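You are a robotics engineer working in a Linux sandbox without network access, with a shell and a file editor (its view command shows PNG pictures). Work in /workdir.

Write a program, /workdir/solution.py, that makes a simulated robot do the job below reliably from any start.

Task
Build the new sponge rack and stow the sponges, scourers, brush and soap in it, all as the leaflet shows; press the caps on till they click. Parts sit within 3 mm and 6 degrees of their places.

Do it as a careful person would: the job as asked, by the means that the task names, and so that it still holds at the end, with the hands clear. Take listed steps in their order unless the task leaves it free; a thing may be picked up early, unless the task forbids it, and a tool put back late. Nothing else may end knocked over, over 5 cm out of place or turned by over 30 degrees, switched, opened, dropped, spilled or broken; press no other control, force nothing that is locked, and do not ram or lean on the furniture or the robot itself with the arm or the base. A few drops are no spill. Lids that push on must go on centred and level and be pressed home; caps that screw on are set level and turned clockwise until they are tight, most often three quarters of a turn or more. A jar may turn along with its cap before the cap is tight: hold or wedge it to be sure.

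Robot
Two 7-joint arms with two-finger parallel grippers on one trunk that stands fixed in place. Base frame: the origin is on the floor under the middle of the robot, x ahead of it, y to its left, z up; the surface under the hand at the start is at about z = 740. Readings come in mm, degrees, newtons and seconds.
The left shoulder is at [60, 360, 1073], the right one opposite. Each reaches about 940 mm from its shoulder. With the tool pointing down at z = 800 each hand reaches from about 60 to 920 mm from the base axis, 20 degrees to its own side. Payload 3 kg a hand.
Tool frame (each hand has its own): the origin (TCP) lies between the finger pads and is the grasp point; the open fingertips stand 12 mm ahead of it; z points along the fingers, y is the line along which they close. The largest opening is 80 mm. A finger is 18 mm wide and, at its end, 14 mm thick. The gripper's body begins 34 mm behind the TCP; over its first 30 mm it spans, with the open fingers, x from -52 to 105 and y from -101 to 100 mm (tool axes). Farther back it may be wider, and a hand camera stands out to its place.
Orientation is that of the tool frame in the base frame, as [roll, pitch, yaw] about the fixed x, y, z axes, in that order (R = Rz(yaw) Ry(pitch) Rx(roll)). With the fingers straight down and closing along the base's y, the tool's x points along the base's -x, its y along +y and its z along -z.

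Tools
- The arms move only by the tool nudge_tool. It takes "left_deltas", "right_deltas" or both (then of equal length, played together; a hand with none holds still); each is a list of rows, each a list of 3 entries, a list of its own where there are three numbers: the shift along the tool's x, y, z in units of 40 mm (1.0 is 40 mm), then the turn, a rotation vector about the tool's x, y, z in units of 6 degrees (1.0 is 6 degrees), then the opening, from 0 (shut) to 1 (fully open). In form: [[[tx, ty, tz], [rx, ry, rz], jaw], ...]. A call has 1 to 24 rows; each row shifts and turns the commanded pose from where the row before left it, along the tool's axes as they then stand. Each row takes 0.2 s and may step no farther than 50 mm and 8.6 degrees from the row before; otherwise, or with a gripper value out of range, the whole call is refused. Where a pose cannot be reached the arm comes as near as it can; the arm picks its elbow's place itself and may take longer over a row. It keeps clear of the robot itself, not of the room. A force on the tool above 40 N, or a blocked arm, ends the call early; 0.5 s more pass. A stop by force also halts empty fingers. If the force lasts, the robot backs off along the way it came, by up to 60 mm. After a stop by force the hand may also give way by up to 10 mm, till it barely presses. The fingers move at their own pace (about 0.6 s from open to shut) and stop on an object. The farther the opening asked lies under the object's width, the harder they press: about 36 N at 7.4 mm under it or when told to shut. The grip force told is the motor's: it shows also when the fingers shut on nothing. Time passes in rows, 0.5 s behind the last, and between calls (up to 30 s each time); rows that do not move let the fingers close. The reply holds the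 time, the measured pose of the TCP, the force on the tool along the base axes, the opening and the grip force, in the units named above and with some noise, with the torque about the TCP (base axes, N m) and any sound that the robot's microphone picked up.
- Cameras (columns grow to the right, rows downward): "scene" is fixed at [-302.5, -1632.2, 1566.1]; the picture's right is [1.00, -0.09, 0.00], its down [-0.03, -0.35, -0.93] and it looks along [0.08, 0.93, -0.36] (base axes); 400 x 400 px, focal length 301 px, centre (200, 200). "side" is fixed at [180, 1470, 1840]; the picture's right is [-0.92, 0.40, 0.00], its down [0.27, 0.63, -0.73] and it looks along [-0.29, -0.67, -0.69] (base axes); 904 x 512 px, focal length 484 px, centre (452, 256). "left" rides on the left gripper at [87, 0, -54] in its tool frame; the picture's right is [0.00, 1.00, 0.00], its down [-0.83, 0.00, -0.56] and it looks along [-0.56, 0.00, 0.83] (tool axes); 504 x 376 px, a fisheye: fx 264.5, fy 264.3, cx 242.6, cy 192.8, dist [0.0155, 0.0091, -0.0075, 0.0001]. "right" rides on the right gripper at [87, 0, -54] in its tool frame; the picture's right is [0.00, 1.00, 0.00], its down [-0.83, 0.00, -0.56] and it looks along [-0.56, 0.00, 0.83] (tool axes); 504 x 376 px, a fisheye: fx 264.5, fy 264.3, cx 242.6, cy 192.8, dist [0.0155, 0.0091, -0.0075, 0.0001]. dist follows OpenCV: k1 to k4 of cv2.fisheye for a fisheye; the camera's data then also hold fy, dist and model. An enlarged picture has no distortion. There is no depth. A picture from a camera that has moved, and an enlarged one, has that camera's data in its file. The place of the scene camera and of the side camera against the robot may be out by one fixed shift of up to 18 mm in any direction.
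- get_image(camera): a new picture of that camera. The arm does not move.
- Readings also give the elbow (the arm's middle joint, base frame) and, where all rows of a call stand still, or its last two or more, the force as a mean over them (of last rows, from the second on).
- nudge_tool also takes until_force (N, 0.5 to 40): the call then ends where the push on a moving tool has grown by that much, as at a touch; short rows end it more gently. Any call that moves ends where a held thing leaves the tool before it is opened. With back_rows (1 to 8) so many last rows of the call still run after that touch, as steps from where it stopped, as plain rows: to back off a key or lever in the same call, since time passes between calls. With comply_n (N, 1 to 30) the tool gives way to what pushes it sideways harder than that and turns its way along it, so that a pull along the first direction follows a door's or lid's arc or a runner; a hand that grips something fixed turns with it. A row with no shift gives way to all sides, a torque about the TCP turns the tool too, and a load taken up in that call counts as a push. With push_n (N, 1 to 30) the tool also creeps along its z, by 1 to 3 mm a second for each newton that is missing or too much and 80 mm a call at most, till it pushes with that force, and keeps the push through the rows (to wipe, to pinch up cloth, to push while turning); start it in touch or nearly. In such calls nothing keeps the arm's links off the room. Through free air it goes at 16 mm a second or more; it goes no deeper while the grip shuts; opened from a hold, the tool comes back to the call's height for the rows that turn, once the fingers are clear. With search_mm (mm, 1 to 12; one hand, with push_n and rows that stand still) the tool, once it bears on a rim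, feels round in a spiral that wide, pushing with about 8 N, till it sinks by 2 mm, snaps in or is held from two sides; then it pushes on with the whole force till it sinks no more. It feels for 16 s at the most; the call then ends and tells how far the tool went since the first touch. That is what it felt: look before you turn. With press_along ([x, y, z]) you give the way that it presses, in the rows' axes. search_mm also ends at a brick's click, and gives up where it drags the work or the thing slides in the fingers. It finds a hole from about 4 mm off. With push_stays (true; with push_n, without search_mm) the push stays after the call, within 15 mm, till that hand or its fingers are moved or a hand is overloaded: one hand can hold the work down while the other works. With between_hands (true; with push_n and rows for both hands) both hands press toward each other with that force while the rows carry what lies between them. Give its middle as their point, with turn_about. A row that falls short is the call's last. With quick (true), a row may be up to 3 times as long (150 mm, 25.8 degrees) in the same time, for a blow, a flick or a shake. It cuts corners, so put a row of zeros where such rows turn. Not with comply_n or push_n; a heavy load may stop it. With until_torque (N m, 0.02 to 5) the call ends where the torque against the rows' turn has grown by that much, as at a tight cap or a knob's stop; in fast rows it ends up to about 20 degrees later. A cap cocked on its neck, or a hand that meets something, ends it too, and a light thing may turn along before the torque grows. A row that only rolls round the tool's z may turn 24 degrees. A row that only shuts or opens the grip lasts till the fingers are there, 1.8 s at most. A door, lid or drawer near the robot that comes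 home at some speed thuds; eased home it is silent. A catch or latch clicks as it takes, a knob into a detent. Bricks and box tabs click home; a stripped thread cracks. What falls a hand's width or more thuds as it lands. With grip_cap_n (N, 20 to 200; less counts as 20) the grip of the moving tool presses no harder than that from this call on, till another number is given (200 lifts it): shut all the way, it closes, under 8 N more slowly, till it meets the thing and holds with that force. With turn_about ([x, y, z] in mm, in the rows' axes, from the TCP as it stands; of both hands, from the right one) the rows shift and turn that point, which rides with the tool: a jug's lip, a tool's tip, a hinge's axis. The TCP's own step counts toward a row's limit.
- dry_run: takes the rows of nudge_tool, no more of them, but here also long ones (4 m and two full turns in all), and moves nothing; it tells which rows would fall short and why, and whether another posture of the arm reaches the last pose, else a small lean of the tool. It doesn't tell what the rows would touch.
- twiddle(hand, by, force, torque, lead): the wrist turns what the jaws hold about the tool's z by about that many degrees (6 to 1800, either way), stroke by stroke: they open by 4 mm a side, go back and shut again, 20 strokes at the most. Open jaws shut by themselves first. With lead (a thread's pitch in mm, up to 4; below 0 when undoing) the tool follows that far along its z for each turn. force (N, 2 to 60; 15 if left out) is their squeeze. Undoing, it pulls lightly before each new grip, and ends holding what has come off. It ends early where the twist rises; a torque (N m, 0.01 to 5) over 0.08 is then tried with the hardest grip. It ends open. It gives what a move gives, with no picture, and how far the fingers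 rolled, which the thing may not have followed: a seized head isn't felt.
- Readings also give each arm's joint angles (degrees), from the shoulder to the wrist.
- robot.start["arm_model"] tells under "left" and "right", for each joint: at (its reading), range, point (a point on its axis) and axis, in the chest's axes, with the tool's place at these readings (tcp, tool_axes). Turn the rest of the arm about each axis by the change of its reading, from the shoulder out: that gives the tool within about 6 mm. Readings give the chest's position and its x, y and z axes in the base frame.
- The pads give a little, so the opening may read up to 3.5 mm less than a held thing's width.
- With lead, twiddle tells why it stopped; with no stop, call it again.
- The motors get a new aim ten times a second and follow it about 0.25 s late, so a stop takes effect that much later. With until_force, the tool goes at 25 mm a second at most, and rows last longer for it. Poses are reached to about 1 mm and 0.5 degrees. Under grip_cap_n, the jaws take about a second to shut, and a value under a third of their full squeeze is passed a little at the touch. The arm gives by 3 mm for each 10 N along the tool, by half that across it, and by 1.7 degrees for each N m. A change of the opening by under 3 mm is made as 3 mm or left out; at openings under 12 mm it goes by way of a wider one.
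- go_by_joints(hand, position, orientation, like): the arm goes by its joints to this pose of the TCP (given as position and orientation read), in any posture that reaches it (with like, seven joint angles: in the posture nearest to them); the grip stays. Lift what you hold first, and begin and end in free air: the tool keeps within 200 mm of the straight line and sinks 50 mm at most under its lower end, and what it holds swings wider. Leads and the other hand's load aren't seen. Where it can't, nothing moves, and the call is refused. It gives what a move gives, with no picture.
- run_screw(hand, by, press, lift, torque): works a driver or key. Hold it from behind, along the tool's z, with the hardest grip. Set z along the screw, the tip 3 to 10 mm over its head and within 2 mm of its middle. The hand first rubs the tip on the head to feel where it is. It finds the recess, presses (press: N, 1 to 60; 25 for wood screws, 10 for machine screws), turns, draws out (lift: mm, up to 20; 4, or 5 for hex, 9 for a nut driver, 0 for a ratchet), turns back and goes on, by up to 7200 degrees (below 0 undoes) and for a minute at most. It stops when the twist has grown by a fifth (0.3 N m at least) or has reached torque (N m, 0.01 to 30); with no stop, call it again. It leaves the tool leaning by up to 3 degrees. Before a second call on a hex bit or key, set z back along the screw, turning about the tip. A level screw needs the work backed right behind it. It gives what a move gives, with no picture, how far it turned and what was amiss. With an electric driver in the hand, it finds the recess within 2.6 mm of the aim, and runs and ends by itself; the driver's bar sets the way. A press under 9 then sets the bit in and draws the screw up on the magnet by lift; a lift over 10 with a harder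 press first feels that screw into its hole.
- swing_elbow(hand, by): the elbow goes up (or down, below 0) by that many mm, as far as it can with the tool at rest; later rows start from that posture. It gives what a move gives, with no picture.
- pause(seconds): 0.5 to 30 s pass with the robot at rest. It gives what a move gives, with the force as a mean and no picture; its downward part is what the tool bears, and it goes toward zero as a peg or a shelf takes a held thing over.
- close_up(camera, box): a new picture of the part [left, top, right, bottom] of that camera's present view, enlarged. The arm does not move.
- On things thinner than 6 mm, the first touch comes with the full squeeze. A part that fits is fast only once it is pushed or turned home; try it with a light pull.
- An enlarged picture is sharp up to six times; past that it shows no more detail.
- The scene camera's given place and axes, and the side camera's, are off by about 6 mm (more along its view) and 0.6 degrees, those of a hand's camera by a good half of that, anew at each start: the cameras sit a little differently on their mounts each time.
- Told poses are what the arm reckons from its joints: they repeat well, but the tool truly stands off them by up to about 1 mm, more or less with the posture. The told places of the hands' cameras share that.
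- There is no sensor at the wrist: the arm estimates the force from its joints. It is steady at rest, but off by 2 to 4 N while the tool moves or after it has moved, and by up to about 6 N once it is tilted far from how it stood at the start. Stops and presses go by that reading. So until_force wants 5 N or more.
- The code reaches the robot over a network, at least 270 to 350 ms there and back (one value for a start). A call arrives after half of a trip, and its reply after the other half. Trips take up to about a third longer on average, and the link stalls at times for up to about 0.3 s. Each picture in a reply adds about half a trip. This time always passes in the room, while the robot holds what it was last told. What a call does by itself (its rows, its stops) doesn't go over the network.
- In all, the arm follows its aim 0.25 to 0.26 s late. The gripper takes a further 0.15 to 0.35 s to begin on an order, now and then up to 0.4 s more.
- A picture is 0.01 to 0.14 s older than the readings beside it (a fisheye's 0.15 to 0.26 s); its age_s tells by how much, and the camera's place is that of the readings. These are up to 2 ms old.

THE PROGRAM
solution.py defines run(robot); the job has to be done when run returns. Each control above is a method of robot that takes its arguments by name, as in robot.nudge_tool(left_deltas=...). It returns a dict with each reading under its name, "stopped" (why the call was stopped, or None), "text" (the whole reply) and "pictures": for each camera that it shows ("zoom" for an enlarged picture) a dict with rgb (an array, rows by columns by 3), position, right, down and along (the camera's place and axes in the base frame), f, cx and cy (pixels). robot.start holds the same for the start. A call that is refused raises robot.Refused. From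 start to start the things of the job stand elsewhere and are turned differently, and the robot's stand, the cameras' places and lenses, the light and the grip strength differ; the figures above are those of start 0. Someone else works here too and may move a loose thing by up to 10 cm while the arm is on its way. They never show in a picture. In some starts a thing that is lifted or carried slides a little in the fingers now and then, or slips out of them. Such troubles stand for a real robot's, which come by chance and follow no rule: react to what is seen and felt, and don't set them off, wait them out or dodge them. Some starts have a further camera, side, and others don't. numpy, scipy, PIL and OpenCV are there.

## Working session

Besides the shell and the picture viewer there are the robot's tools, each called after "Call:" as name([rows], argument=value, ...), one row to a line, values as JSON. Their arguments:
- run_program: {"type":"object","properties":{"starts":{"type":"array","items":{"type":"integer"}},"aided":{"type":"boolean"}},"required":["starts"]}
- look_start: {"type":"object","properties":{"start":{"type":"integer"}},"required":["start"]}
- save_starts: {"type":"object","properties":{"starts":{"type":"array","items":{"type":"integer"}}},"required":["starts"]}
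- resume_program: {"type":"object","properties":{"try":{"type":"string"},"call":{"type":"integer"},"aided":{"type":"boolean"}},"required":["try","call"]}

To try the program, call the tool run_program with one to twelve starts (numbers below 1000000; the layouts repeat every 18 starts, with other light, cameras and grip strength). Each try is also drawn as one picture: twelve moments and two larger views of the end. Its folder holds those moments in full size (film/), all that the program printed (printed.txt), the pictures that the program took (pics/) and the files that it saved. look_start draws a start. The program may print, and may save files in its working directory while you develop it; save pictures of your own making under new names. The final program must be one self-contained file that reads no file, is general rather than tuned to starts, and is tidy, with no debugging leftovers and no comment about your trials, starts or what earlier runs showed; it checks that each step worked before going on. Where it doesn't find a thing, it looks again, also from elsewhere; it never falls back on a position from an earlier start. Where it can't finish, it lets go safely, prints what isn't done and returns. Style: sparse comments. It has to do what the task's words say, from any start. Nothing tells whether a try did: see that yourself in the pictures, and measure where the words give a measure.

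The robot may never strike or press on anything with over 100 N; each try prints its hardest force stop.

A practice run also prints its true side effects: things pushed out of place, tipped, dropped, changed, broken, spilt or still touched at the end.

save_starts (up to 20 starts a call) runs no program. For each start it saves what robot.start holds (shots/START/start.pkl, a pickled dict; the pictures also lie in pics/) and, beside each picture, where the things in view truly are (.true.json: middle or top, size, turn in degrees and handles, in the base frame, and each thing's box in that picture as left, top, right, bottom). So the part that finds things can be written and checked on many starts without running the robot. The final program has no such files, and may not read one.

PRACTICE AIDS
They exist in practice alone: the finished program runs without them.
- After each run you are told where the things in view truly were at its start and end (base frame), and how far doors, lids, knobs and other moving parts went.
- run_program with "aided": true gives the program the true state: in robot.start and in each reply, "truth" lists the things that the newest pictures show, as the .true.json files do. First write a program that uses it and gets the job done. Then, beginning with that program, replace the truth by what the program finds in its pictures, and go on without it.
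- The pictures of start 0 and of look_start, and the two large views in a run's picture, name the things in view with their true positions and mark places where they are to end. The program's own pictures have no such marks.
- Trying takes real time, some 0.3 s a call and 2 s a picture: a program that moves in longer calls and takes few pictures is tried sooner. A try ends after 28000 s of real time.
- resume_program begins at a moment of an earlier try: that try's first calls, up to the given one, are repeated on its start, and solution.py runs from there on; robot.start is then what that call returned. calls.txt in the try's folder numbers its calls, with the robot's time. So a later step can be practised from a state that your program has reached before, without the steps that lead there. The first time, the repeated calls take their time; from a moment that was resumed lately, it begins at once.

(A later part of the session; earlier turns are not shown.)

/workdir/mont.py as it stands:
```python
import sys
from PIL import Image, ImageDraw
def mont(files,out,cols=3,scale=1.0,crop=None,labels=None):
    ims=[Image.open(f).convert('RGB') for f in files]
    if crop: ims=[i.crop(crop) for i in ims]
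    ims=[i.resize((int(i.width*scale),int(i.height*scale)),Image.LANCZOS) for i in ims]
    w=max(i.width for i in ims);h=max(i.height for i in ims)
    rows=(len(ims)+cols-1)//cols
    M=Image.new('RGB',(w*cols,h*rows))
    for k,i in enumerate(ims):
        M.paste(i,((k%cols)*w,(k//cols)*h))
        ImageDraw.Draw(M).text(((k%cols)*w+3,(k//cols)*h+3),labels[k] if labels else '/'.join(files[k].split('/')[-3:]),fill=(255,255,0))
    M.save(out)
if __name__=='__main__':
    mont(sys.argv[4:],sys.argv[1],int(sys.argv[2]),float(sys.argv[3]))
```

View /workdir/v/a.png

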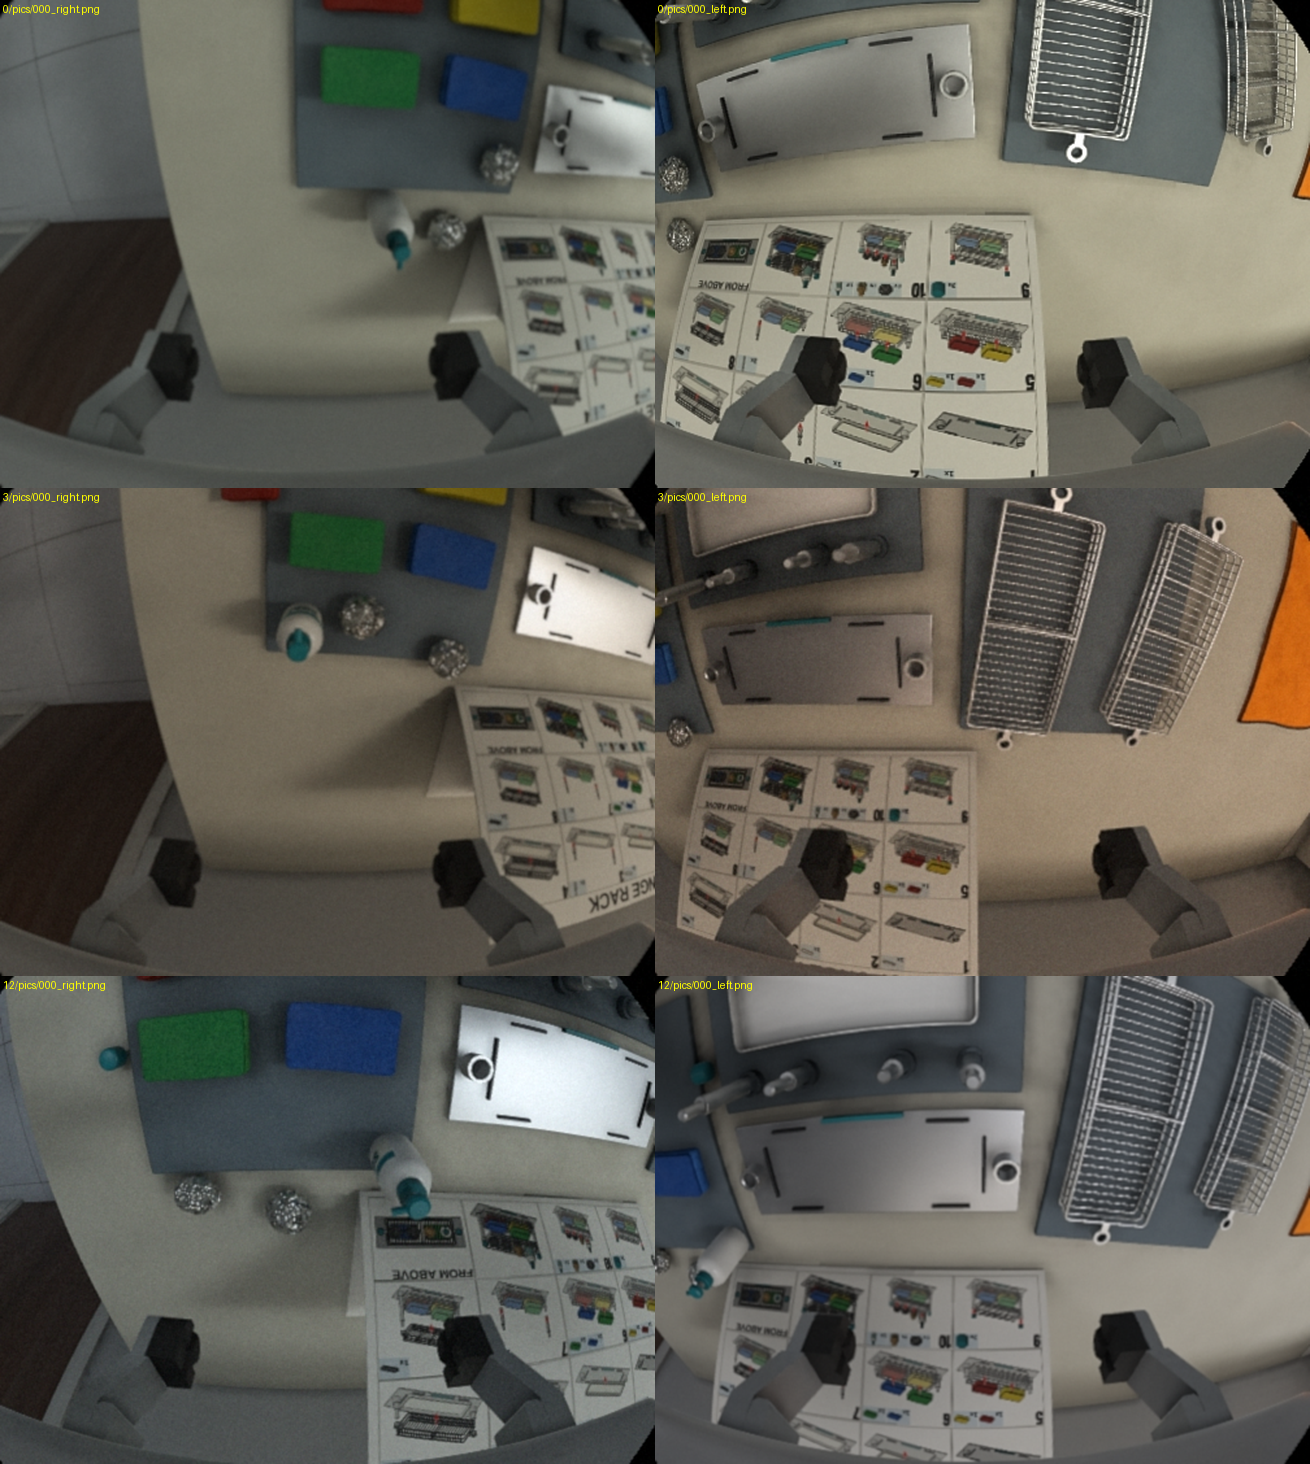

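View /workdir/v/b.png

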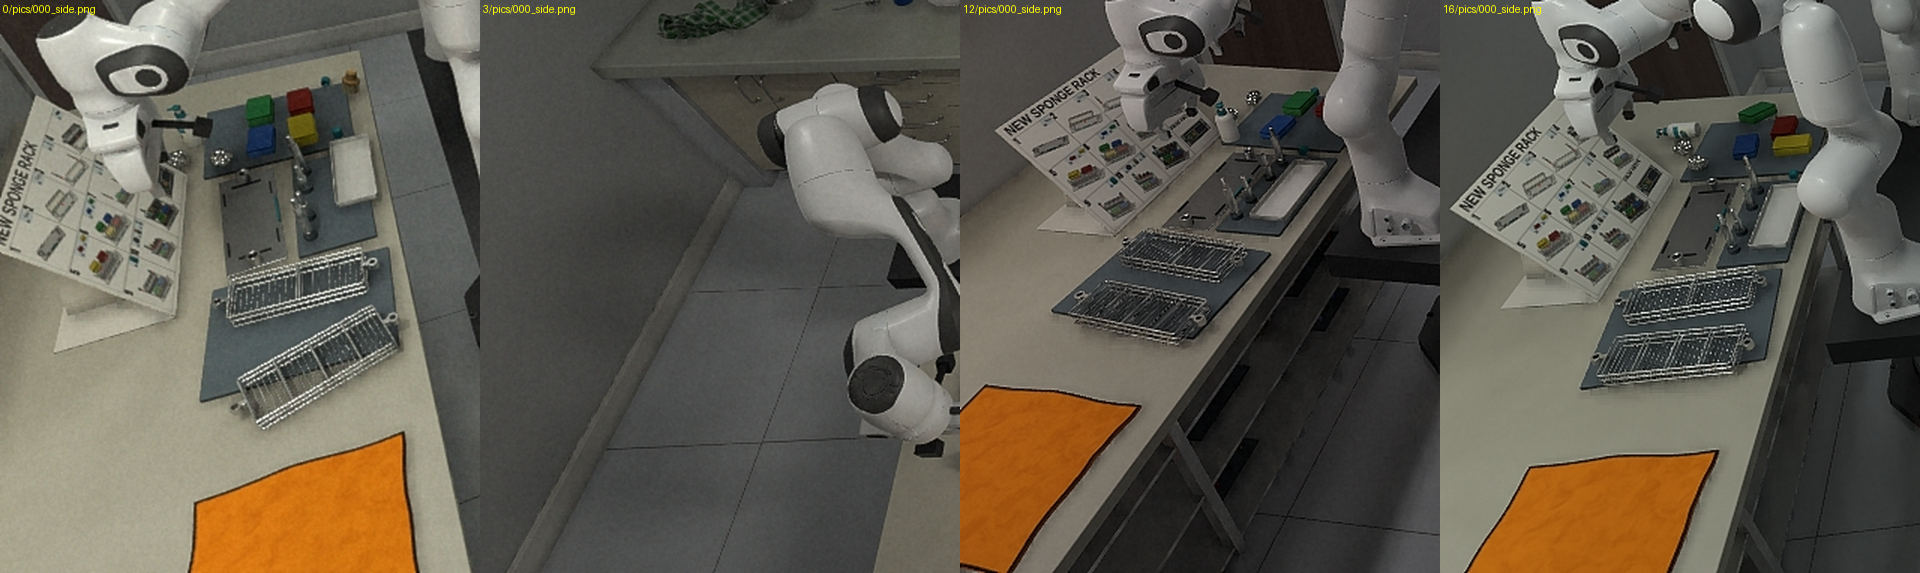

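```bash
cd /workdir; cat > solution.py <<'E'
import numpy as np, time, pickle
from scipy.spatial.transform import Rotation as Ro
from PIL import Image
def run(robot):
    st={'r':robot.start}
    def pose(h):
        r=st['r']; return np.array(r[h+'_position']), Ro.from_euler('xyz',r[h+'_orientation'],degrees=True).as_matrix()
    def move(h,p,R,jaw=1):
        p0,R0=pose(h)
        rv=Ro.from_matrix(R0.T@R).as_rotvec()
        n=int(max(1,np.ceil(np.linalg.norm(p-p0)/35),np.ceil(np.degrees(np.linalg.norm(rv))/8)))
        rows=[]
        for i in range(n):
            Ri=R0@Ro.from_rotvec(rv*i/n).as_matrix()
            rows.append([(Ri.T@(p-p0)/n/40).tolist(),(np.degrees(rv)/n/6).tolist(),jaw])
        for k in range(0,n,24):
            t=time.time()
            st['r']=r=robot.nudge_tool(**{h+'_deltas':rows[k:k+24]})
        print(h,p,'->',r[h+'_position'],r[h+'_orientation'],r['stopped'],list(r['pictures']),r['time_s'],r[h+'_joint angles'])
        return r
    def Rd(yaw,pitch=0):
        return Ro.from_euler('z',yaw,degrees=True).as_matrix()@Ro.from_euler('y',-pitch,degrees=True).as_matrix()@np.diag([-1,1,-1.])
    r=move('left',np.array([660,150,1010.]),Rd(0,10))
    print(r['text'])
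    r=robot.get_image(camera='left'); print(r['text'])
    for box in ([30,60,470,376],[60,80,250,230],[230,80,420,230],[60,200,250,350],[230,200,420,350]):
        r=robot.close_up(camera='left',box=box); print(r['text']); print({k:(v if k!='rgb' else v.shape) for k,v in r['pictures']['zoom'].items()})
    r=move('left',np.array([720,150,1020.]),Rd(0,-5))
    r=robot.get_image(camera='left')
    r=move('left',np.array([450,150,1000.]),Rd(0,-30))
    r=robot.get_image(camera='left')
    r=move('left',np.array([450,480,1000.]),Rd(0,-30))
    r=robot.get_image(camera='left')
    r=move('right',np.array([450,-180,1000.]),Rd(0,-30))
    r=robot.get_image(camera='right')
E
```

```text
(no output)
```

Call:
run_program(starts=[0], aided=true)

```text
start 0: the program ran to its end; ended at 15 s after 15 calls; force stops 0; side effects: none; picture: runs/002_start0/film.png
truly, at the start (base frame, mm): rack base middle [569.0, 144.0, 753.0], turned -86.0 degrees; drip pan middle [357.0, 83.0, 758.0], turned 89.0 degrees; sponge basket middle [481.0, 395.0, 765.0], turned -3.0 degrees; brush basket middle [458.0, 589.0, 764.0], turned -164.0 degrees; short post middle [456.0, 195.0, 786.0], turned -90.0 degrees; tall post middle [456.0, 255.0, 804.0], turned -90.0 degrees; short post middle [456.0, 105.0, 786.0], turned -90.0 degrees; tall post middle [456.0, 45.0, 804.0], turned -90.0 degrees; yellow dish sponge middle [450.0, -100.0, 764.0], turned -87.0 degrees; green dish sponge middle [540.0, -220.0, 764.0], turned -92.0 degrees; red dish sponge middle [450.0, -220.0, 762.0], turned -88.0 degrees; blue dish sponge middle [540.0, -100.0, 761.0], turned -93.0 degrees; soap dispenser middle [688.0, -190.0, 791.0], turned 93.0 degrees; pot brush middle [326.0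, -251.0, 773.0], turned 157.0 degrees; wire scourer middle [622.0, -66.0, 767.0], turned -147.0 degrees; wire scourer middle [715.0, -111.0, 757.0], turned -147.0 degrees
truly, at the end (base frame, mm): rack base middle [569.0, 144.0, 753.0], turned -86.0 degrees; drip pan middle [357.0, 83.0, 758.0], turned 89.0 degrees; sponge basket middle [481.0, 395.0, 765.0], turned -3.0 degrees; brush basket middle [458.0, 589.0, 764.0], turned -164.0 degrees; short post middle [456.0, 195.0, 786.0], turned -90.0 degrees; tall post middle [456.0, 255.0, 804.0], turned -90.0 degrees; short post middle [456.0, 105.0, 786.0], turned -90.0 degrees; tall post middle [456.0, 45.0, 804.0], turned -90.0 degrees; yellow dish sponge middle [450.0, -100.0, 764.0], turned -87.0 degrees; green dish sponge middle [540.0, -220.0, 764.0], turned -92.0 degrees; red dish sponge middle [450.0, -220.0, 762.0], turned -88.0 degrees; blue dish sponge middle [540.0, -100.0, 761.0], turned -93.0 degrees; soap dispenser middle [688.0, -190.0, 791.0], turned 93.0 degrees; pot brush middle [326.0, -251.0, 773.0], turned 157.0 degrees; wire scourer middle [622.0, -66.0, 767.0], turned -147.0 degrees; wire scourer middle [715.0, -111.0, 757.0], turned -147.0 degrees
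lbow: [209.8, 313.0, 1359.0]
right_position: [595.9, -272.0, 1034.7]
right_orientation: [-179.9, -0.1, -179.9]
right_force: [-0.5, 0.3, 0.8]
right_torque: [0.01, -0.04, -0.13]
right_width: 80.0
right_grasp_force: 0.0
right_joint angles: [5.2, 1.5, 4.1, 122.3, -0.2, 56.3, 9.3]
right_elbow: [148.9, -345.8, 1387.0]
left joints allow a turn about the tool's z of: [240.0, -100.0]
chest position: [0.0, 0.2, 1073.0]
chest axes: [[1.0, 0.0, 0.0], [0.0, 1.0, -0.0001], [0.0, 0.0001, 1.0]]
taken
0.69 times; it has an f, cx and cy of its own
{'position': array([ 565.9,  149.2, 1046.9]), 'right': array([8.0e-04, 1.0e+00, 2.9e-03]), 'down': array([ 0.718 , -0.0026,  0.6961]), 'along': array([ 0.6961,  0.0016, -0.718 ]), 'f': 182.1, 'cx': 236.0, 'cy': 212.2, 'age_s': 0.249, 'rgb': (504, 504, 3)}
2.10 times; it has an f, cx and cy of its own
{'position': array([ 565.8,  149.3, 1046.9]), 'right': array([7.e-04, 1.e+00, 3.e-03]), 'down': array([ 0.7181, -0.0025,  0.696 ]), 'along': array([ 0.696 ,  0.0016, -0.7181]), 'f': 554.2, 'cx': 487.2, 'cy': 356.0, 'age_s': 0.237, 'rgb': (504, 504, 3)}
2.13 times; it has an f, cx and cy of its own
{'position': array([ 565.8,  149.3, 1046.9]), 'right': array([7.e-04, 1.e+00, 3.e-03]), 'down': array([ 0.7181, -0.0025,  0.696 ]), 'along': array([ 0.696 ,  0.0016, -0.7181]), 'f': 562.9, 'cx': 28.3, 'cy': 356.3, 'age_s': 0.224, 'rgb': (504, 504, 3)}
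1.94 times; it has an f, cx and cy of its own
{'position': array([ 565.8,  149.3, 1046.9]), 'right': array([7.e-04, 1.e+00, 3.e-03]), 'down': array([ 0.7181, -0.0025,  0.696 ]), 'along': array([ 0.696 ,  0.0016, -0.7181]), 'f': 513.0, 'cx': 487.7, 'cy': 34.7, 'age_s': 0.245, 'rgb': (504, 504, 3)}
1.97 times; it has an f, cx and cy of its own
{'position': array([ 565.8,  149.3, 1046.9]), 'right': array([7.e-04, 1.e+00, 3.e-03]), 'down': array([ 0.7181, -0.0025,  0.696 ]), 'along': array([ 0.696 ,  0.0016, -0.7181]), 'f': 521.8, 'cx': 27.8, 'cy': 33.7, 'age_s': 0.233, 'rgb': (504, 504, 3)}
left [ 720.  150. 1020.] -> [720.2, 149.3, 1020.0] [-179.7, -5.0, 179.9] None [] 5.6 [12.2, 31.5, 6.7, 80.5, -1.8, 72.8, 18.5]
left [ 450.  150. 1000.] -> [449.5, 150.7, 1000.2] [179.9, -29.9, -179.8] None [] 8.6 [12.3, 3.3, 11.1, 123.4, 11.0, 81.3, 19.3]
left [ 450.  480. 1000.] -> [451.2, 480.4, 999.7] [-179.6, -29.9, 179.5] None [] 11.8 [-6.3, -0.9, -7.6, 128.4, -6.9, 81.8, -11.5]
right [ 450. -180. 1000.] -> [449.9, -179.9, 999.8] [-179.8, -30.1, 180.0] None [] 14.2 [10.7, 1.7, 9.7, 125.3, 9.8, 81.7, 16.6]
```

```bash
cd /workdir; ls runs/002_start0 runs/002_start0/pics; head -60 runs/002_start0/printed.txt; cat runs/002_start0/calls.txt; python3 -c "
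from mont import mont
import glob
f=sorted(glob.glob('runs/002_start0/pics/*.png'))
print(f)
mont([x for x in f if '000_' not in x],'v/a.png',4,1.0)"
```

```text
runs/002_start0:
calls.txt
film
film.png
pics
printed.txt
solution.py

runs/002_start0/pics:
000_left.json
000_left.png
000_right.json
000_right.png
000_scene.json
000_scene.png
000_side.json
000_side.png
002_left.json
002_left.png
003_zoom.json
003_zoom.png
004_zoom.json
004_zoom.png
005_zoom.json
005_zoom.png
006_zoom.json
006_zoom.png
007_zoom.json
007_zoom.png
010_left.json
010_left.png
012_left.json
012_left.png
015_left.json
015_left.png
017_right.json
017_right.png
left [ 660.  150. 1010.] -> [659.9, 149.9, 1009.9] [179.7, 9.9, 180.0] None [] 1.7 [14.1, 14.2, 6.1, 112.0, -7.3, 44.9, 24.7]
time_s: 1.7
left_position: [659.9, 149.9, 1009.9]
left_orientation: [179.7, 9.9, 180.0]
left_force: [-0.5, -0.6, 0.6]
left_torque: [-0.03, -0.24, 0.05]
left_width: 80.0
left_grasp_force: 0.1
left_joint angles: [14.1, 14.2, 6.1, 112.0, -7.3, 44.9, 24.7]
left_elbow: [209.8, 313.0, 1359.0]
right_position: [595.9, -272.0, 1034.7]
right_orientation: [-179.9, -0.1, -179.9]
right_force: [-0.5, 0.3, 0.8]
right_torque: [0.01, -0.04, -0.13]
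right_width: 80.0
right_grasp_force: 0.0
right_joint angles: [5.2, 1.5, 4.1, 122.3, -0.2, 56.3, 9.3]
right_elbow: [148.9, -345.8, 1387.0]
left joints allow a turn about the tool's z of: [240.0, -100.0]
chest position: [0.0, 0.2, 1073.0]
chest axes: [[1.0, 0.0, 0.0], [0.0, 1.0, -0.0001], [0.0, 0.0001, 1.0]]
taken
0.69 times; it has an f, cx and cy of its own
{'position': array([ 565.9,  149.2, 1046.9]), 'right': array([8.0e-04, 1.0e+00, 2.9e-03]), 'down': array([ 0.718 , -0.0026,  0.6961]), 'along': array([ 0.6961,  0.0016, -0.718 ]), 'f': 182.1, 'cx': 236.0, 'cy': 212.2, 'age_s': 0.249, 'rgb': (504, 504, 3)}
2.10 times; it has an f, cx and cy of its own
{'position': array([ 565.8,  149.3, 1046.9]), 'right': array([7.e-04, 1.e+00, 3.e-03]), 'down': array([ 0.7181, -0.0025,  0.696 ]), 'along': array([ 0.696 ,  0.0016, -0.7181]), 'f': 554.2, 'cx': 487.2, 'cy': 356.0, 'age_s': 0.237, 'rgb': (504, 504, 3)}
2.13 times; it has an f, cx and cy of its own
{'position': array([ 565.8,  149.3, 1046.9]), 'right': array([7.e-04, 1.e+00, 3.e-03]), 'down': array([ 0.7181, -0.0025,  0.696 ]), 'along': array([ 0.696 ,  0.0016, -0.7181]), 'f': 562.9, 'cx': 28.3, 'cy': 356.3, 'age_s': 0.224, 'rgb': (504, 504, 3)}
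1.94 times; it has an f, cx and cy of its own
{'position': array([ 565.8,  149.3, 1046.9]), 'right': array([7.e-04, 1.e+00, 3.e-03]), 'down': array([ 0.7181, -0.0025,  0.696 ]), 'along': array([ 0.696 ,  0.0016, -0.7181]), 'f': 513.0, 'cx': 487.7, 'cy': 34.7, 'age_s': 0.245, 'rgb': (504, 504, 3)}
1.97 times; it has an f, cx and cy of its own
{'position': array([ 565.8,  149.3, 1046.9]), 'right': array([7.e-04, 1.e+00, 3.e-03]), 'down': array([ 0.7181, -0.0025,  0.696 ]), 'along': array([ 0.696 ,  0.0016, -0.7181]), 'f': 521.8, 'cx': 27.8, 'cy': 33.7, 'age_s': 0.233, 'rgb': (504, 504, 3)}
left [ 720.  150. 1020.] -> [720.2, 149.3, 1020.0] [-179.7, -5.0, 179.9] None [] 5.6 [12.2, 31.5, 6.7, 80.5, -1.8, 72.8, 18.5]
left [ 450.  150. 1000.] -> [449.5, 150.7, 1000.2] [179.9, -29.9, -179.8] None [] 8.6 [12.3, 3.3, 11.1, 123.4, 11.0, 81.3, 19.3]
left [ 450.  480. 1000.] -> [451.2, 480.4, 999.7] [-179.6, -29.9, 179.5] None [] 11.8 [-6.3, -0.9, -7.6, 128.4, -6.9, 81.8, -11.5]
right [ 450. -180. 1000.] -> [449.9, -179.9, 999.8] [-179.8, -30.1, 180.0] None [] 14.2 [10.7, 1.7, 9.7, 125.3, 9.8, 81.7, 16.6]
1 1.7 s nudge_tool
2 2.0 s get_image
3 2.4 s close_up
4 2.8 s close_up
5 3.2 s close_up
6 3.7 s close_up
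7 4.1 s close_up
8 5.6 s nudge_tool
9 5.8 s get_image
10 8.6 s nudge_tool
11 8.8 s get_image
12 11.8 s nudge_tool
13 12.1 s get_image
14 14.2 s nudge_tool
15 14.5 s get_image
['runs/002_start0/pics/000_left.png', 'runs/002_start0/pics/000_right.png', 'runs/002_start0/pics/000_scene.png', 'runs/002_start0/pics/000_side.png', 'runs/002_start0/pics/002_left.png', 'runs/002_start0/pics/003_zoom.png', 'runs/002_start0/pics/004_zoom.png', 'runs/002_start0/pics/005_zoom.png', 'runs/002_start0/pics/006_zoom.png', 'runs/002_start0/pics/007_zoom.png', 'runs/002_start0/pics/010_left.png', 'runs/002_start0/pics/012_left.png', 'runs/002_start0/pics/015_left.png', 'runs/002_start0/pics/017_right.png']
```

View /workdir/v/a.png

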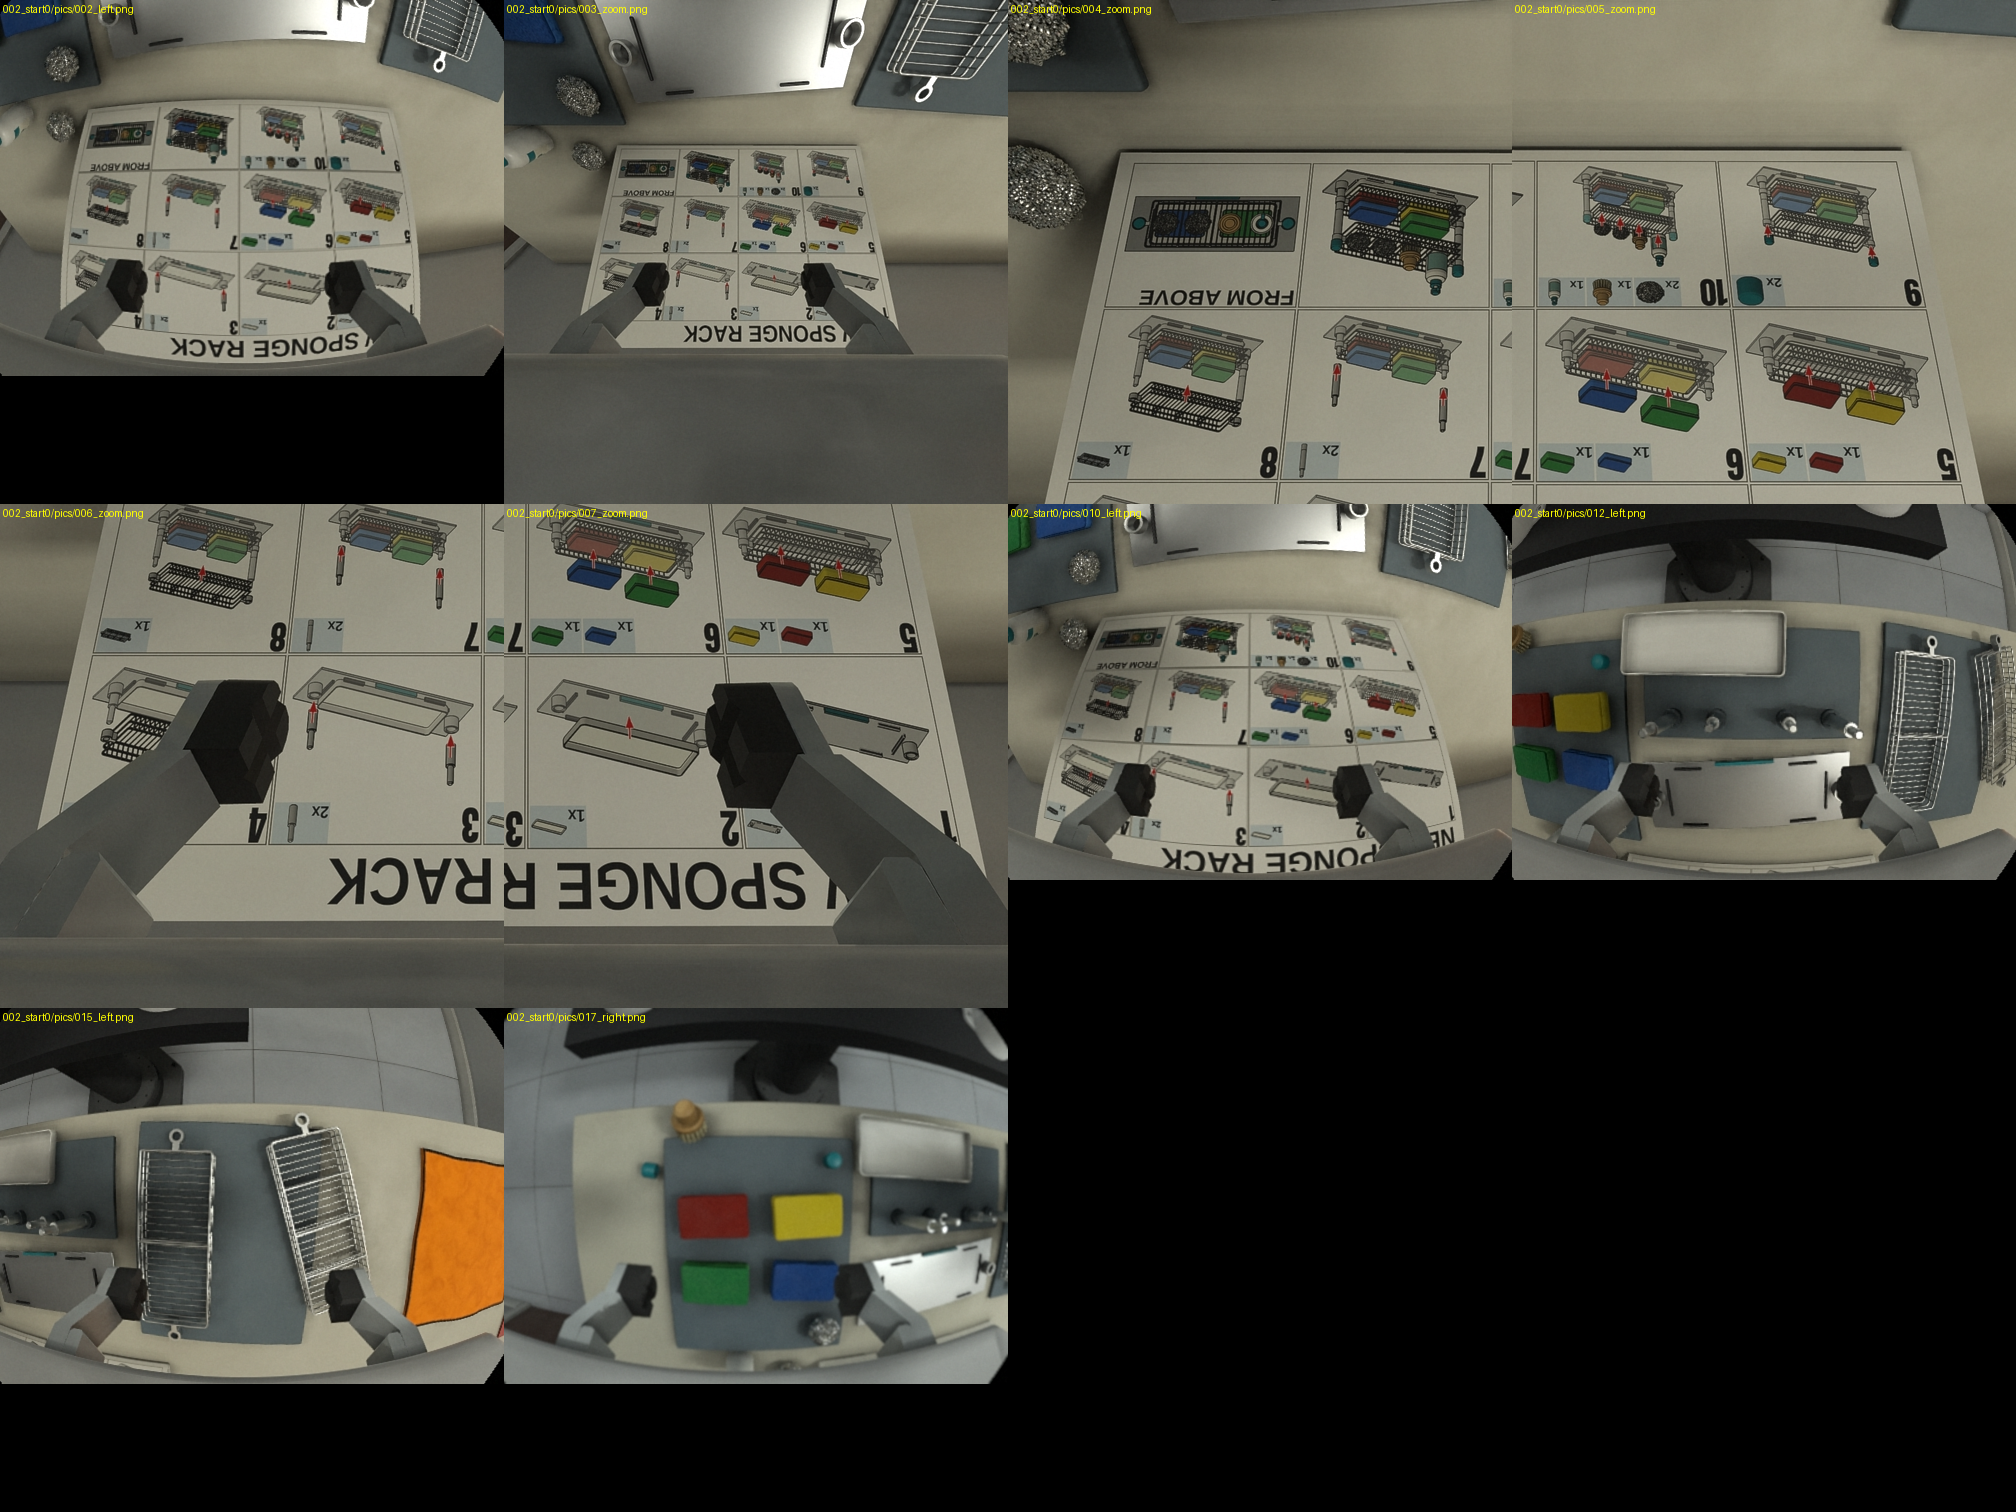

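```bash
cd /workdir; cat > base_x.py <<'E'
import numpy as np, time, pickle, cv2
from scipy.spatial.transform import Rotation as Ro
from PIL import Image
def project(c,P):
    d=np.atleast_2d(P)-c['position']
    x,y,z=d@c['right'],d@c['down'],d@c['along']
    if c.get('model')=='fisheye':
        r=np.hypot(x,y)+1e-9; t=np.arctan2(r,z); k=c['dist']
        s=t*(1+k[0]*t**2+k[1]*t**4+k[2]*t**6+k[3]*t**8)/r
        return np.stack([c['cx']+c['f']*x*s,c['cy']+c['fy']*y*s],-1)
    return np.stack([c['cx']+c['f']*x/z,c['cy']+c['f']*y/z],-1)
def Rd(yaw,pitch=0):
    return Ro.from_euler('z',yaw,degrees=True).as_matrix()@Ro.from_euler('y',-pitch,degrees=True).as_matrix()@np.diag([-1,1,-1.])
class X:
    def __init__(s,robot):
        s.robot=robot; s.r=robot.start; s.lens={h:robot.start['pictures'].get(h) for h in('left','right')}; s.jaw={'left':1,'right':1}
    def pose(s,h):
        r=s.r; return np.array(r[h+'_position']), Ro.from_euler('xyz',r[h+'_orientation'],degrees=True).as_matrix()
    def move(s,h,p,R,jaw=None,step=35,**kw):
        if jaw is not None: s.jaw[h]=jaw
        p=np.array(p,float)
        p0,R0=s.pose(h)
        rv=Ro.from_matrix(R0.T@R).as_rotvec()
        n=int(max(1,np.ceil(np.linalg.norm(p-p0)/step),np.ceil(np.degrees(np.linalg.norm(rv))/8)))
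        rows=[]
        for i in range(n):
            Ri=R0@Ro.from_rotvec(rv*i/n).as_matrix()
            rows.append([(Ri.T@(p-p0)/n/40).tolist(),(np.degrees(rv)/n/6).tolist(),s.jaw[h]])
        for k in range(0,n,24):
            s.r=r=s.robot.nudge_tool(**{h+'_deltas':rows[k:k+24]},**kw)
            if r['stopped']: break
        print(h,np.round(p,1),'->',r[h+'_position'],r[h+'_orientation'],r['stopped'],r[h+'_force'],r[h+'_width'],r['time_s'],r[h+'_joint angles'])
        return r
    def cam(s,h):
        p,R=s.pose(h); c=dict(s.lens[h])
        c['position']=p+R@[87,0,-54]; c['right']=R@[0,1,0]; c['down']=R@[-.8276,0,-.5613]; c['along']=R@[-.5613,0,.8276]
        return c
    def look(s,h,target,dist,yaw=0,elev=90):
        R=Rd(yaw,90-elev-34.15)
        al=R@[-.5613,0,.8276]
        return s.move(h,np.array(target)-al*dist-R@[87,0,-54],R)
    def zoom(s,h,P,rad,name=None):
        c=s.cam(h); u=project(c,P)[0]; r=rad*c['f']/np.linalg.norm(np.array(P)-c['position'])
        return s.zbox(h,[u[0]-r,u[1]-r,u[0]+r,u[1]+r],name)
    def zbox(s,h,box,name=None):
        z=s.robot.close_up(camera=h,box=[int(round(b)) for b in box])['pictures']['zoom']
        if name: pickle.dump(z,open(name+'.pkl','wb')); Image.fromarray(z['rgb']).save(name+'.png')
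        return z
E
cat base_x.py > solution.py; cat >> solution.py <<'E'
def run(robot):
    x=X(robot)
    x.move('left',[660,150,1010.],Rd(0,10))
    for i,(u,v) in enumerate([(120,138),(200,138),(281,132),(358,135),(112,200),(195,200),(283,200),(368,200)]):
        x.zbox('left',[u-44,v-44,u+44,v+44],f'p{i}')
    x.move('left',[680,150,1040.],Rd(0,32))
    robot.get_image(camera='left')
    for i,(u,v) in enumerate([(110,170),(200,170),(285,170),(375,170)]):
        x.zbox('left',[u-55,v-55,u+55,v+55],f'q{i}')
    x.look('left',[456,150,800],300,yaw=0,elev=35)
    robot.get_image(camera='left')
E
```

```text
(no output)
```

Call:
run_program(starts=[0], aided=true)

```text
start 0: the program ran to its end; ended at 15 s after 17 calls; force stops 0; side effects: none; picture: runs/003_start0/film.png
truly, at the start (base frame, mm): rack base middle [569.0, 144.0, 753.0], turned -86.0 degrees; drip pan middle [357.0, 83.0, 758.0], turned 89.0 degrees; sponge basket middle [481.0, 395.0, 765.0], turned -3.0 degrees; brush basket middle [458.0, 589.0, 764.0], turned -164.0 degrees; short post middle [456.0, 195.0, 786.0], turned -90.0 degrees; tall post middle [456.0, 255.0, 804.0], turned -90.0 degrees; short post middle [456.0, 105.0, 786.0], turned -90.0 degrees; tall post middle [456.0, 45.0, 804.0], turned -90.0 degrees; yellow dish sponge middle [450.0, -100.0, 764.0], turned -87.0 degrees; green dish sponge middle [540.0, -220.0, 764.0], turned -92.0 degrees; red dish sponge middle [450.0, -220.0, 762.0], turned -88.0 degrees; blue dish sponge middle [540.0, -100.0, 761.0], turned -93.0 degrees; soap dispenser middle [688.0, -190.0, 791.0], turned 93.0 degrees; pot brush middle [326.0, -251.0, 773.0], turned 157.0 degrees; wire scourer middle [622.0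, -66.0, 767.0], turned -147.0 degrees; wire scourer middle [715.0, -111.0, 757.0], turned -147.0 degrees
truly, at the end (base frame, mm): rack base middle [569.0, 144.0, 753.0], turned -86.0 degrees; drip pan middle [357.0, 83.0, 758.0], turned 89.0 degrees; sponge basket middle [481.0, 395.0, 765.0], turned -3.0 degrees; brush basket middle [458.0, 589.0, 764.0], turned -164.0 degrees; short post middle [456.0, 195.0, 786.0], turned -90.0 degrees; tall post middle [456.0, 255.0, 804.0], turned -90.0 degrees; short post middle [456.0, 105.0, 786.0], turned -90.0 degrees; tall post middle [456.0, 45.0, 804.0], turned -90.0 degrees; yellow dish sponge middle [450.0, -100.0, 764.0], turned -87.0 degrees; green dish sponge middle [540.0, -220.0, 764.0], turned -92.0 degrees; red dish sponge middle [450.0, -220.0, 762.0], turned -88.0 degrees; blue dish sponge middle [540.0, -100.0, 761.0], turned -93.0 degrees; soap dispenser middle [688.0, -190.0, 791.0], turned 93.0 degrees; pot brush middle [326.0, -251.0, 773.0], turned 157.0 degrees; wire scourer middle [622.0, -66.0, 767.0], turned -147.0 degrees; wire scourer middle [715.0, -111.0, 757.0], turned -147.0 degrees
left [ 660.  150. 1010.] -> [659.9, 149.9, 1009.9] [179.7, 9.9, 180.0] None [-0.5, -0.6, 0.6] 80.0 1.7 [14.1, 14.2, 6.1, 112.0, -7.3, 44.9, 24.7]
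left [ 680.  150. 1040.] -> [679.8, 149.8, 1040.4] [-179.6, 32.2, 179.9] None [-0.7, -1.6, 1.6] 80.0 8.0 [18.1, 9.8, 0.2, 121.3, -27.9, 20.1, 41.9]
left [310.8 150.  952.6] -> [310.7, 148.7, 952.8] [179.8, 20.9, -179.8] None [-1.0, -2.0, 0.5] 80.0 14.0 [54.0, -34.7, -15.6, 173.7, -45.8, 31.8, 78.0]
```

```bash
cd /workdir; ls runs/003_start0 runs/003_start0/pics; python3 -c "
from mont import mont
from PIL import Image
d='runs/003_start0/'
mont([d+f'p{i}.png' for i in range(8)]+[d+f'q{i}.png' for i in range(4)],'v/a.png',4,1.0,labels=['']*12)
Image.open('v/a.png').rotate(180).save('v/a.png')"
```

```text
runs/003_start0:
calls.txt
film
film.png
p0.pkl
p0.png
p1.pkl
p1.png
p2.pkl
p2.png
p3.pkl
p3.png
p4.pkl
p4.png
p5.pkl
p5.png
p6.pkl
p6.png
p7.pkl
p7.png
pics
printed.txt
q0.pkl
q0.png
q1.pkl
q1.png
q2.pkl
q2.png
q3.pkl
q3.png
solution.py

runs/003_start0/pics:
000_left.json
000_left.png
000_right.json
000_right.png
000_scene.json
000_scene.png
000_side.json
000_side.png
002_zoom.json
002_zoom.png
003_zoom.json
003_zoom.png
004_zoom.json
004_zoom.png
005_zoom.json
005_zoom.png
006_zoom.json
006_zoom.png
007_zoom.json
007_zoom.png
008_zoom.json
008_zoom.png
010_zoom.json
010_zoom.png
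012_left.json
012_left.png
013_zoom.json
013_zoom.png
014_zoom.json
014_zoom.png
015_zoom.json
015_zoom.png
016_zoom.json
016_zoom.png
019_left.json
019_left.png
```

View /workdir/v/a.png

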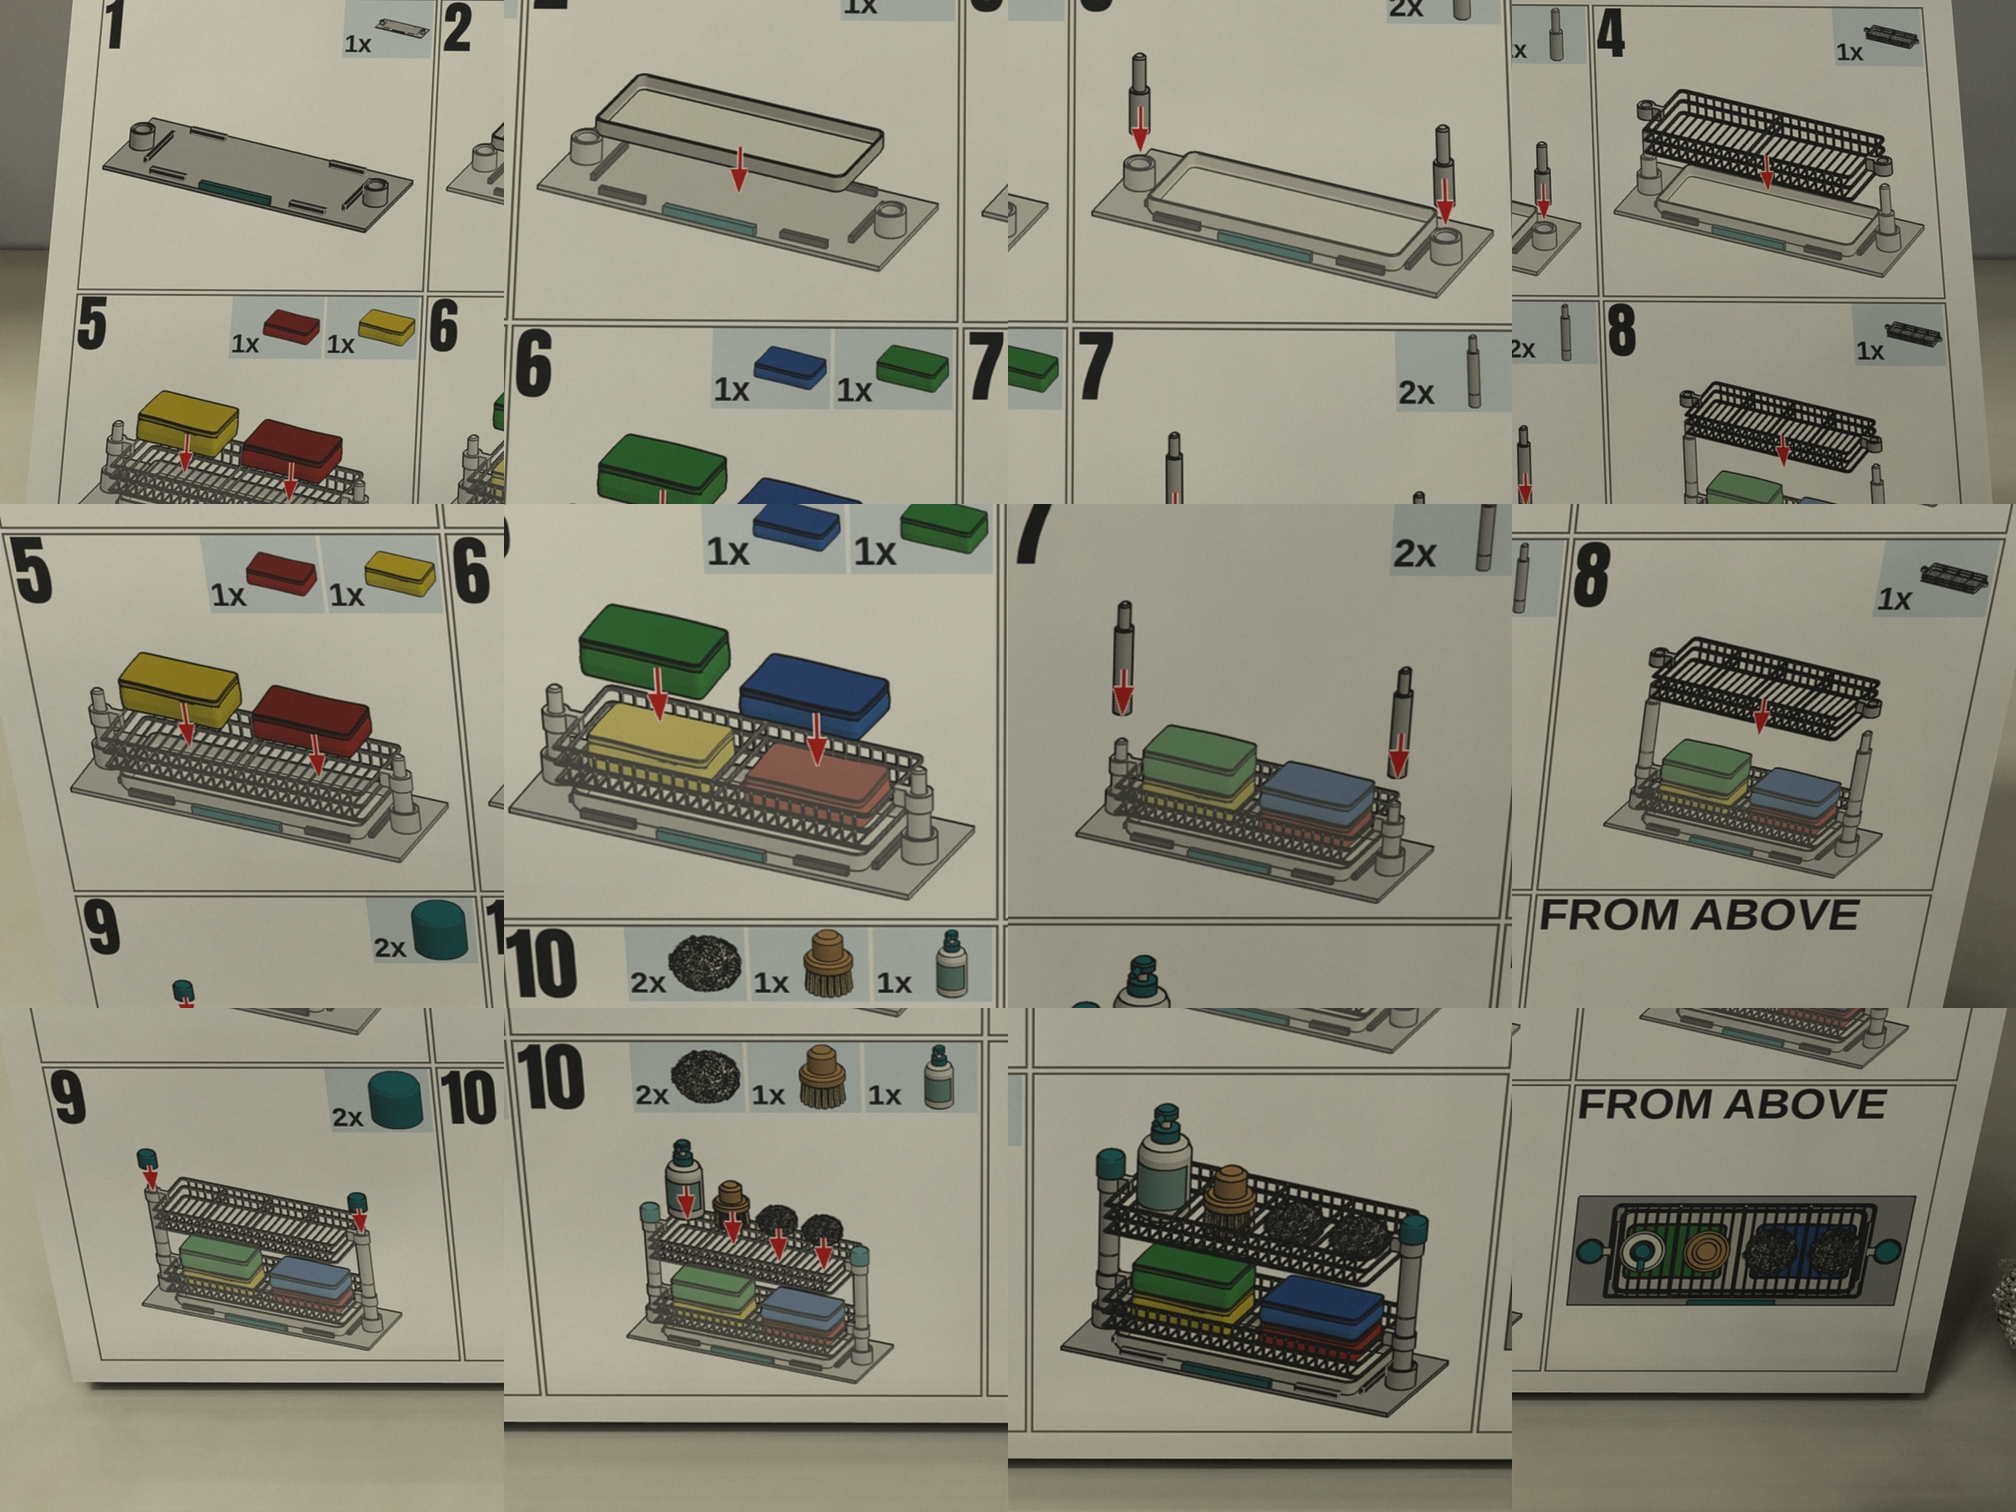

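```bash
cd /workdir; python3 -c "
from mont import mont
from PIL import Image
mont([f'shots/{s}/pics/000_left.png' for s in range(18)],'v/a.png',5,0.8)
mont([f'shots/{s}/pics/000_right.png' for s in range(18)],'v/b.png',5,0.8)
"
cat base_x.py > solution.py; cat >> solution.py <<'E'
def run(robot):
    x=X(robot)
    x.move('left',[690,60,930.],Rd(0,-5))
    robot.get_image(camera='left')
    x.zbox('left',[150,130,240,220],'l0')
    x.zbox('left',[250,130,340,220],'l1')
    x.move('left',[600,150,1000.],Rd(0,-5))
    x.look('left',[569,144,745],300)
    robot.get_image(camera='left')
    x.zoom('left',[569,144,745],170,'base')
    x.zoom('left',[561,260,745],70,'baseL')
    x.zoom('left',[577,28,745],70,'baseR')
    x.look('left',[400,110,760],300)
    x.zoom('left',[357,83,760],130,'pan')
    x.zoom('left',[456,150,800],130,'posts')
    x.move('left',[500,150,1020.],Rd(0,0))
    x.look('left',[456,150,800],230,yaw=0,elev=45)
    x.zoom('left',[456,225,800],75,'postsL')
    x.zoom('left',[456,75,800],75,'postsR')
    x.zoom('left',[560,270,750],35,'sockL')
    x.move('left',[480,400,1020.],Rd(0,0))
    x.look('left',[481,395,765],330)
    x.zoom('left',[481,395,765],160,'sb')
    x.zoom('left',[370,400,765],55,'sb1')
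    x.zoom('left',[595,389,765],55,'sb2')
    x.look('left',[458,589,765],330)
    x.zoom('left',[458,589,765],160,'bb')
    x.move('left',[480,500,1020.],Rd(0,0))
    x.move('left',[480,400,1000.],Rd(-90,0))
    x.look('left',[481,395,765],250,yaw=-90,elev=40)
    x.zoom('left',[481,395,765],160,'sbs')
    x.zoom('left',[360,400,765],45,'sbs1')
    x.zoom('left',[600,389,765],45,'sbs2')
    x.move('left',[500,450,1020.],Rd(-90,0))
    x.look('right',[400,-170,760],300)
    x.zoom('right',[400,-170,760],150,'r1')
    x.zoom('right',[326,-251,773],45,'brush')
    x.zoom('right',[390,-280,750],35,'cap1')
    x.zoom('right',[375,-65,760],35,'cap2')
    x.look('right',[660,-150,780],230,elev=45)
    x.zoom('right',[688,-190,791],70,'soap')
    x.zoom('right',[622,-66,767],40,'scour')
    x.zoom('right',[540,-220,764],65,'sponge')
E
```

```text
(no output)
```

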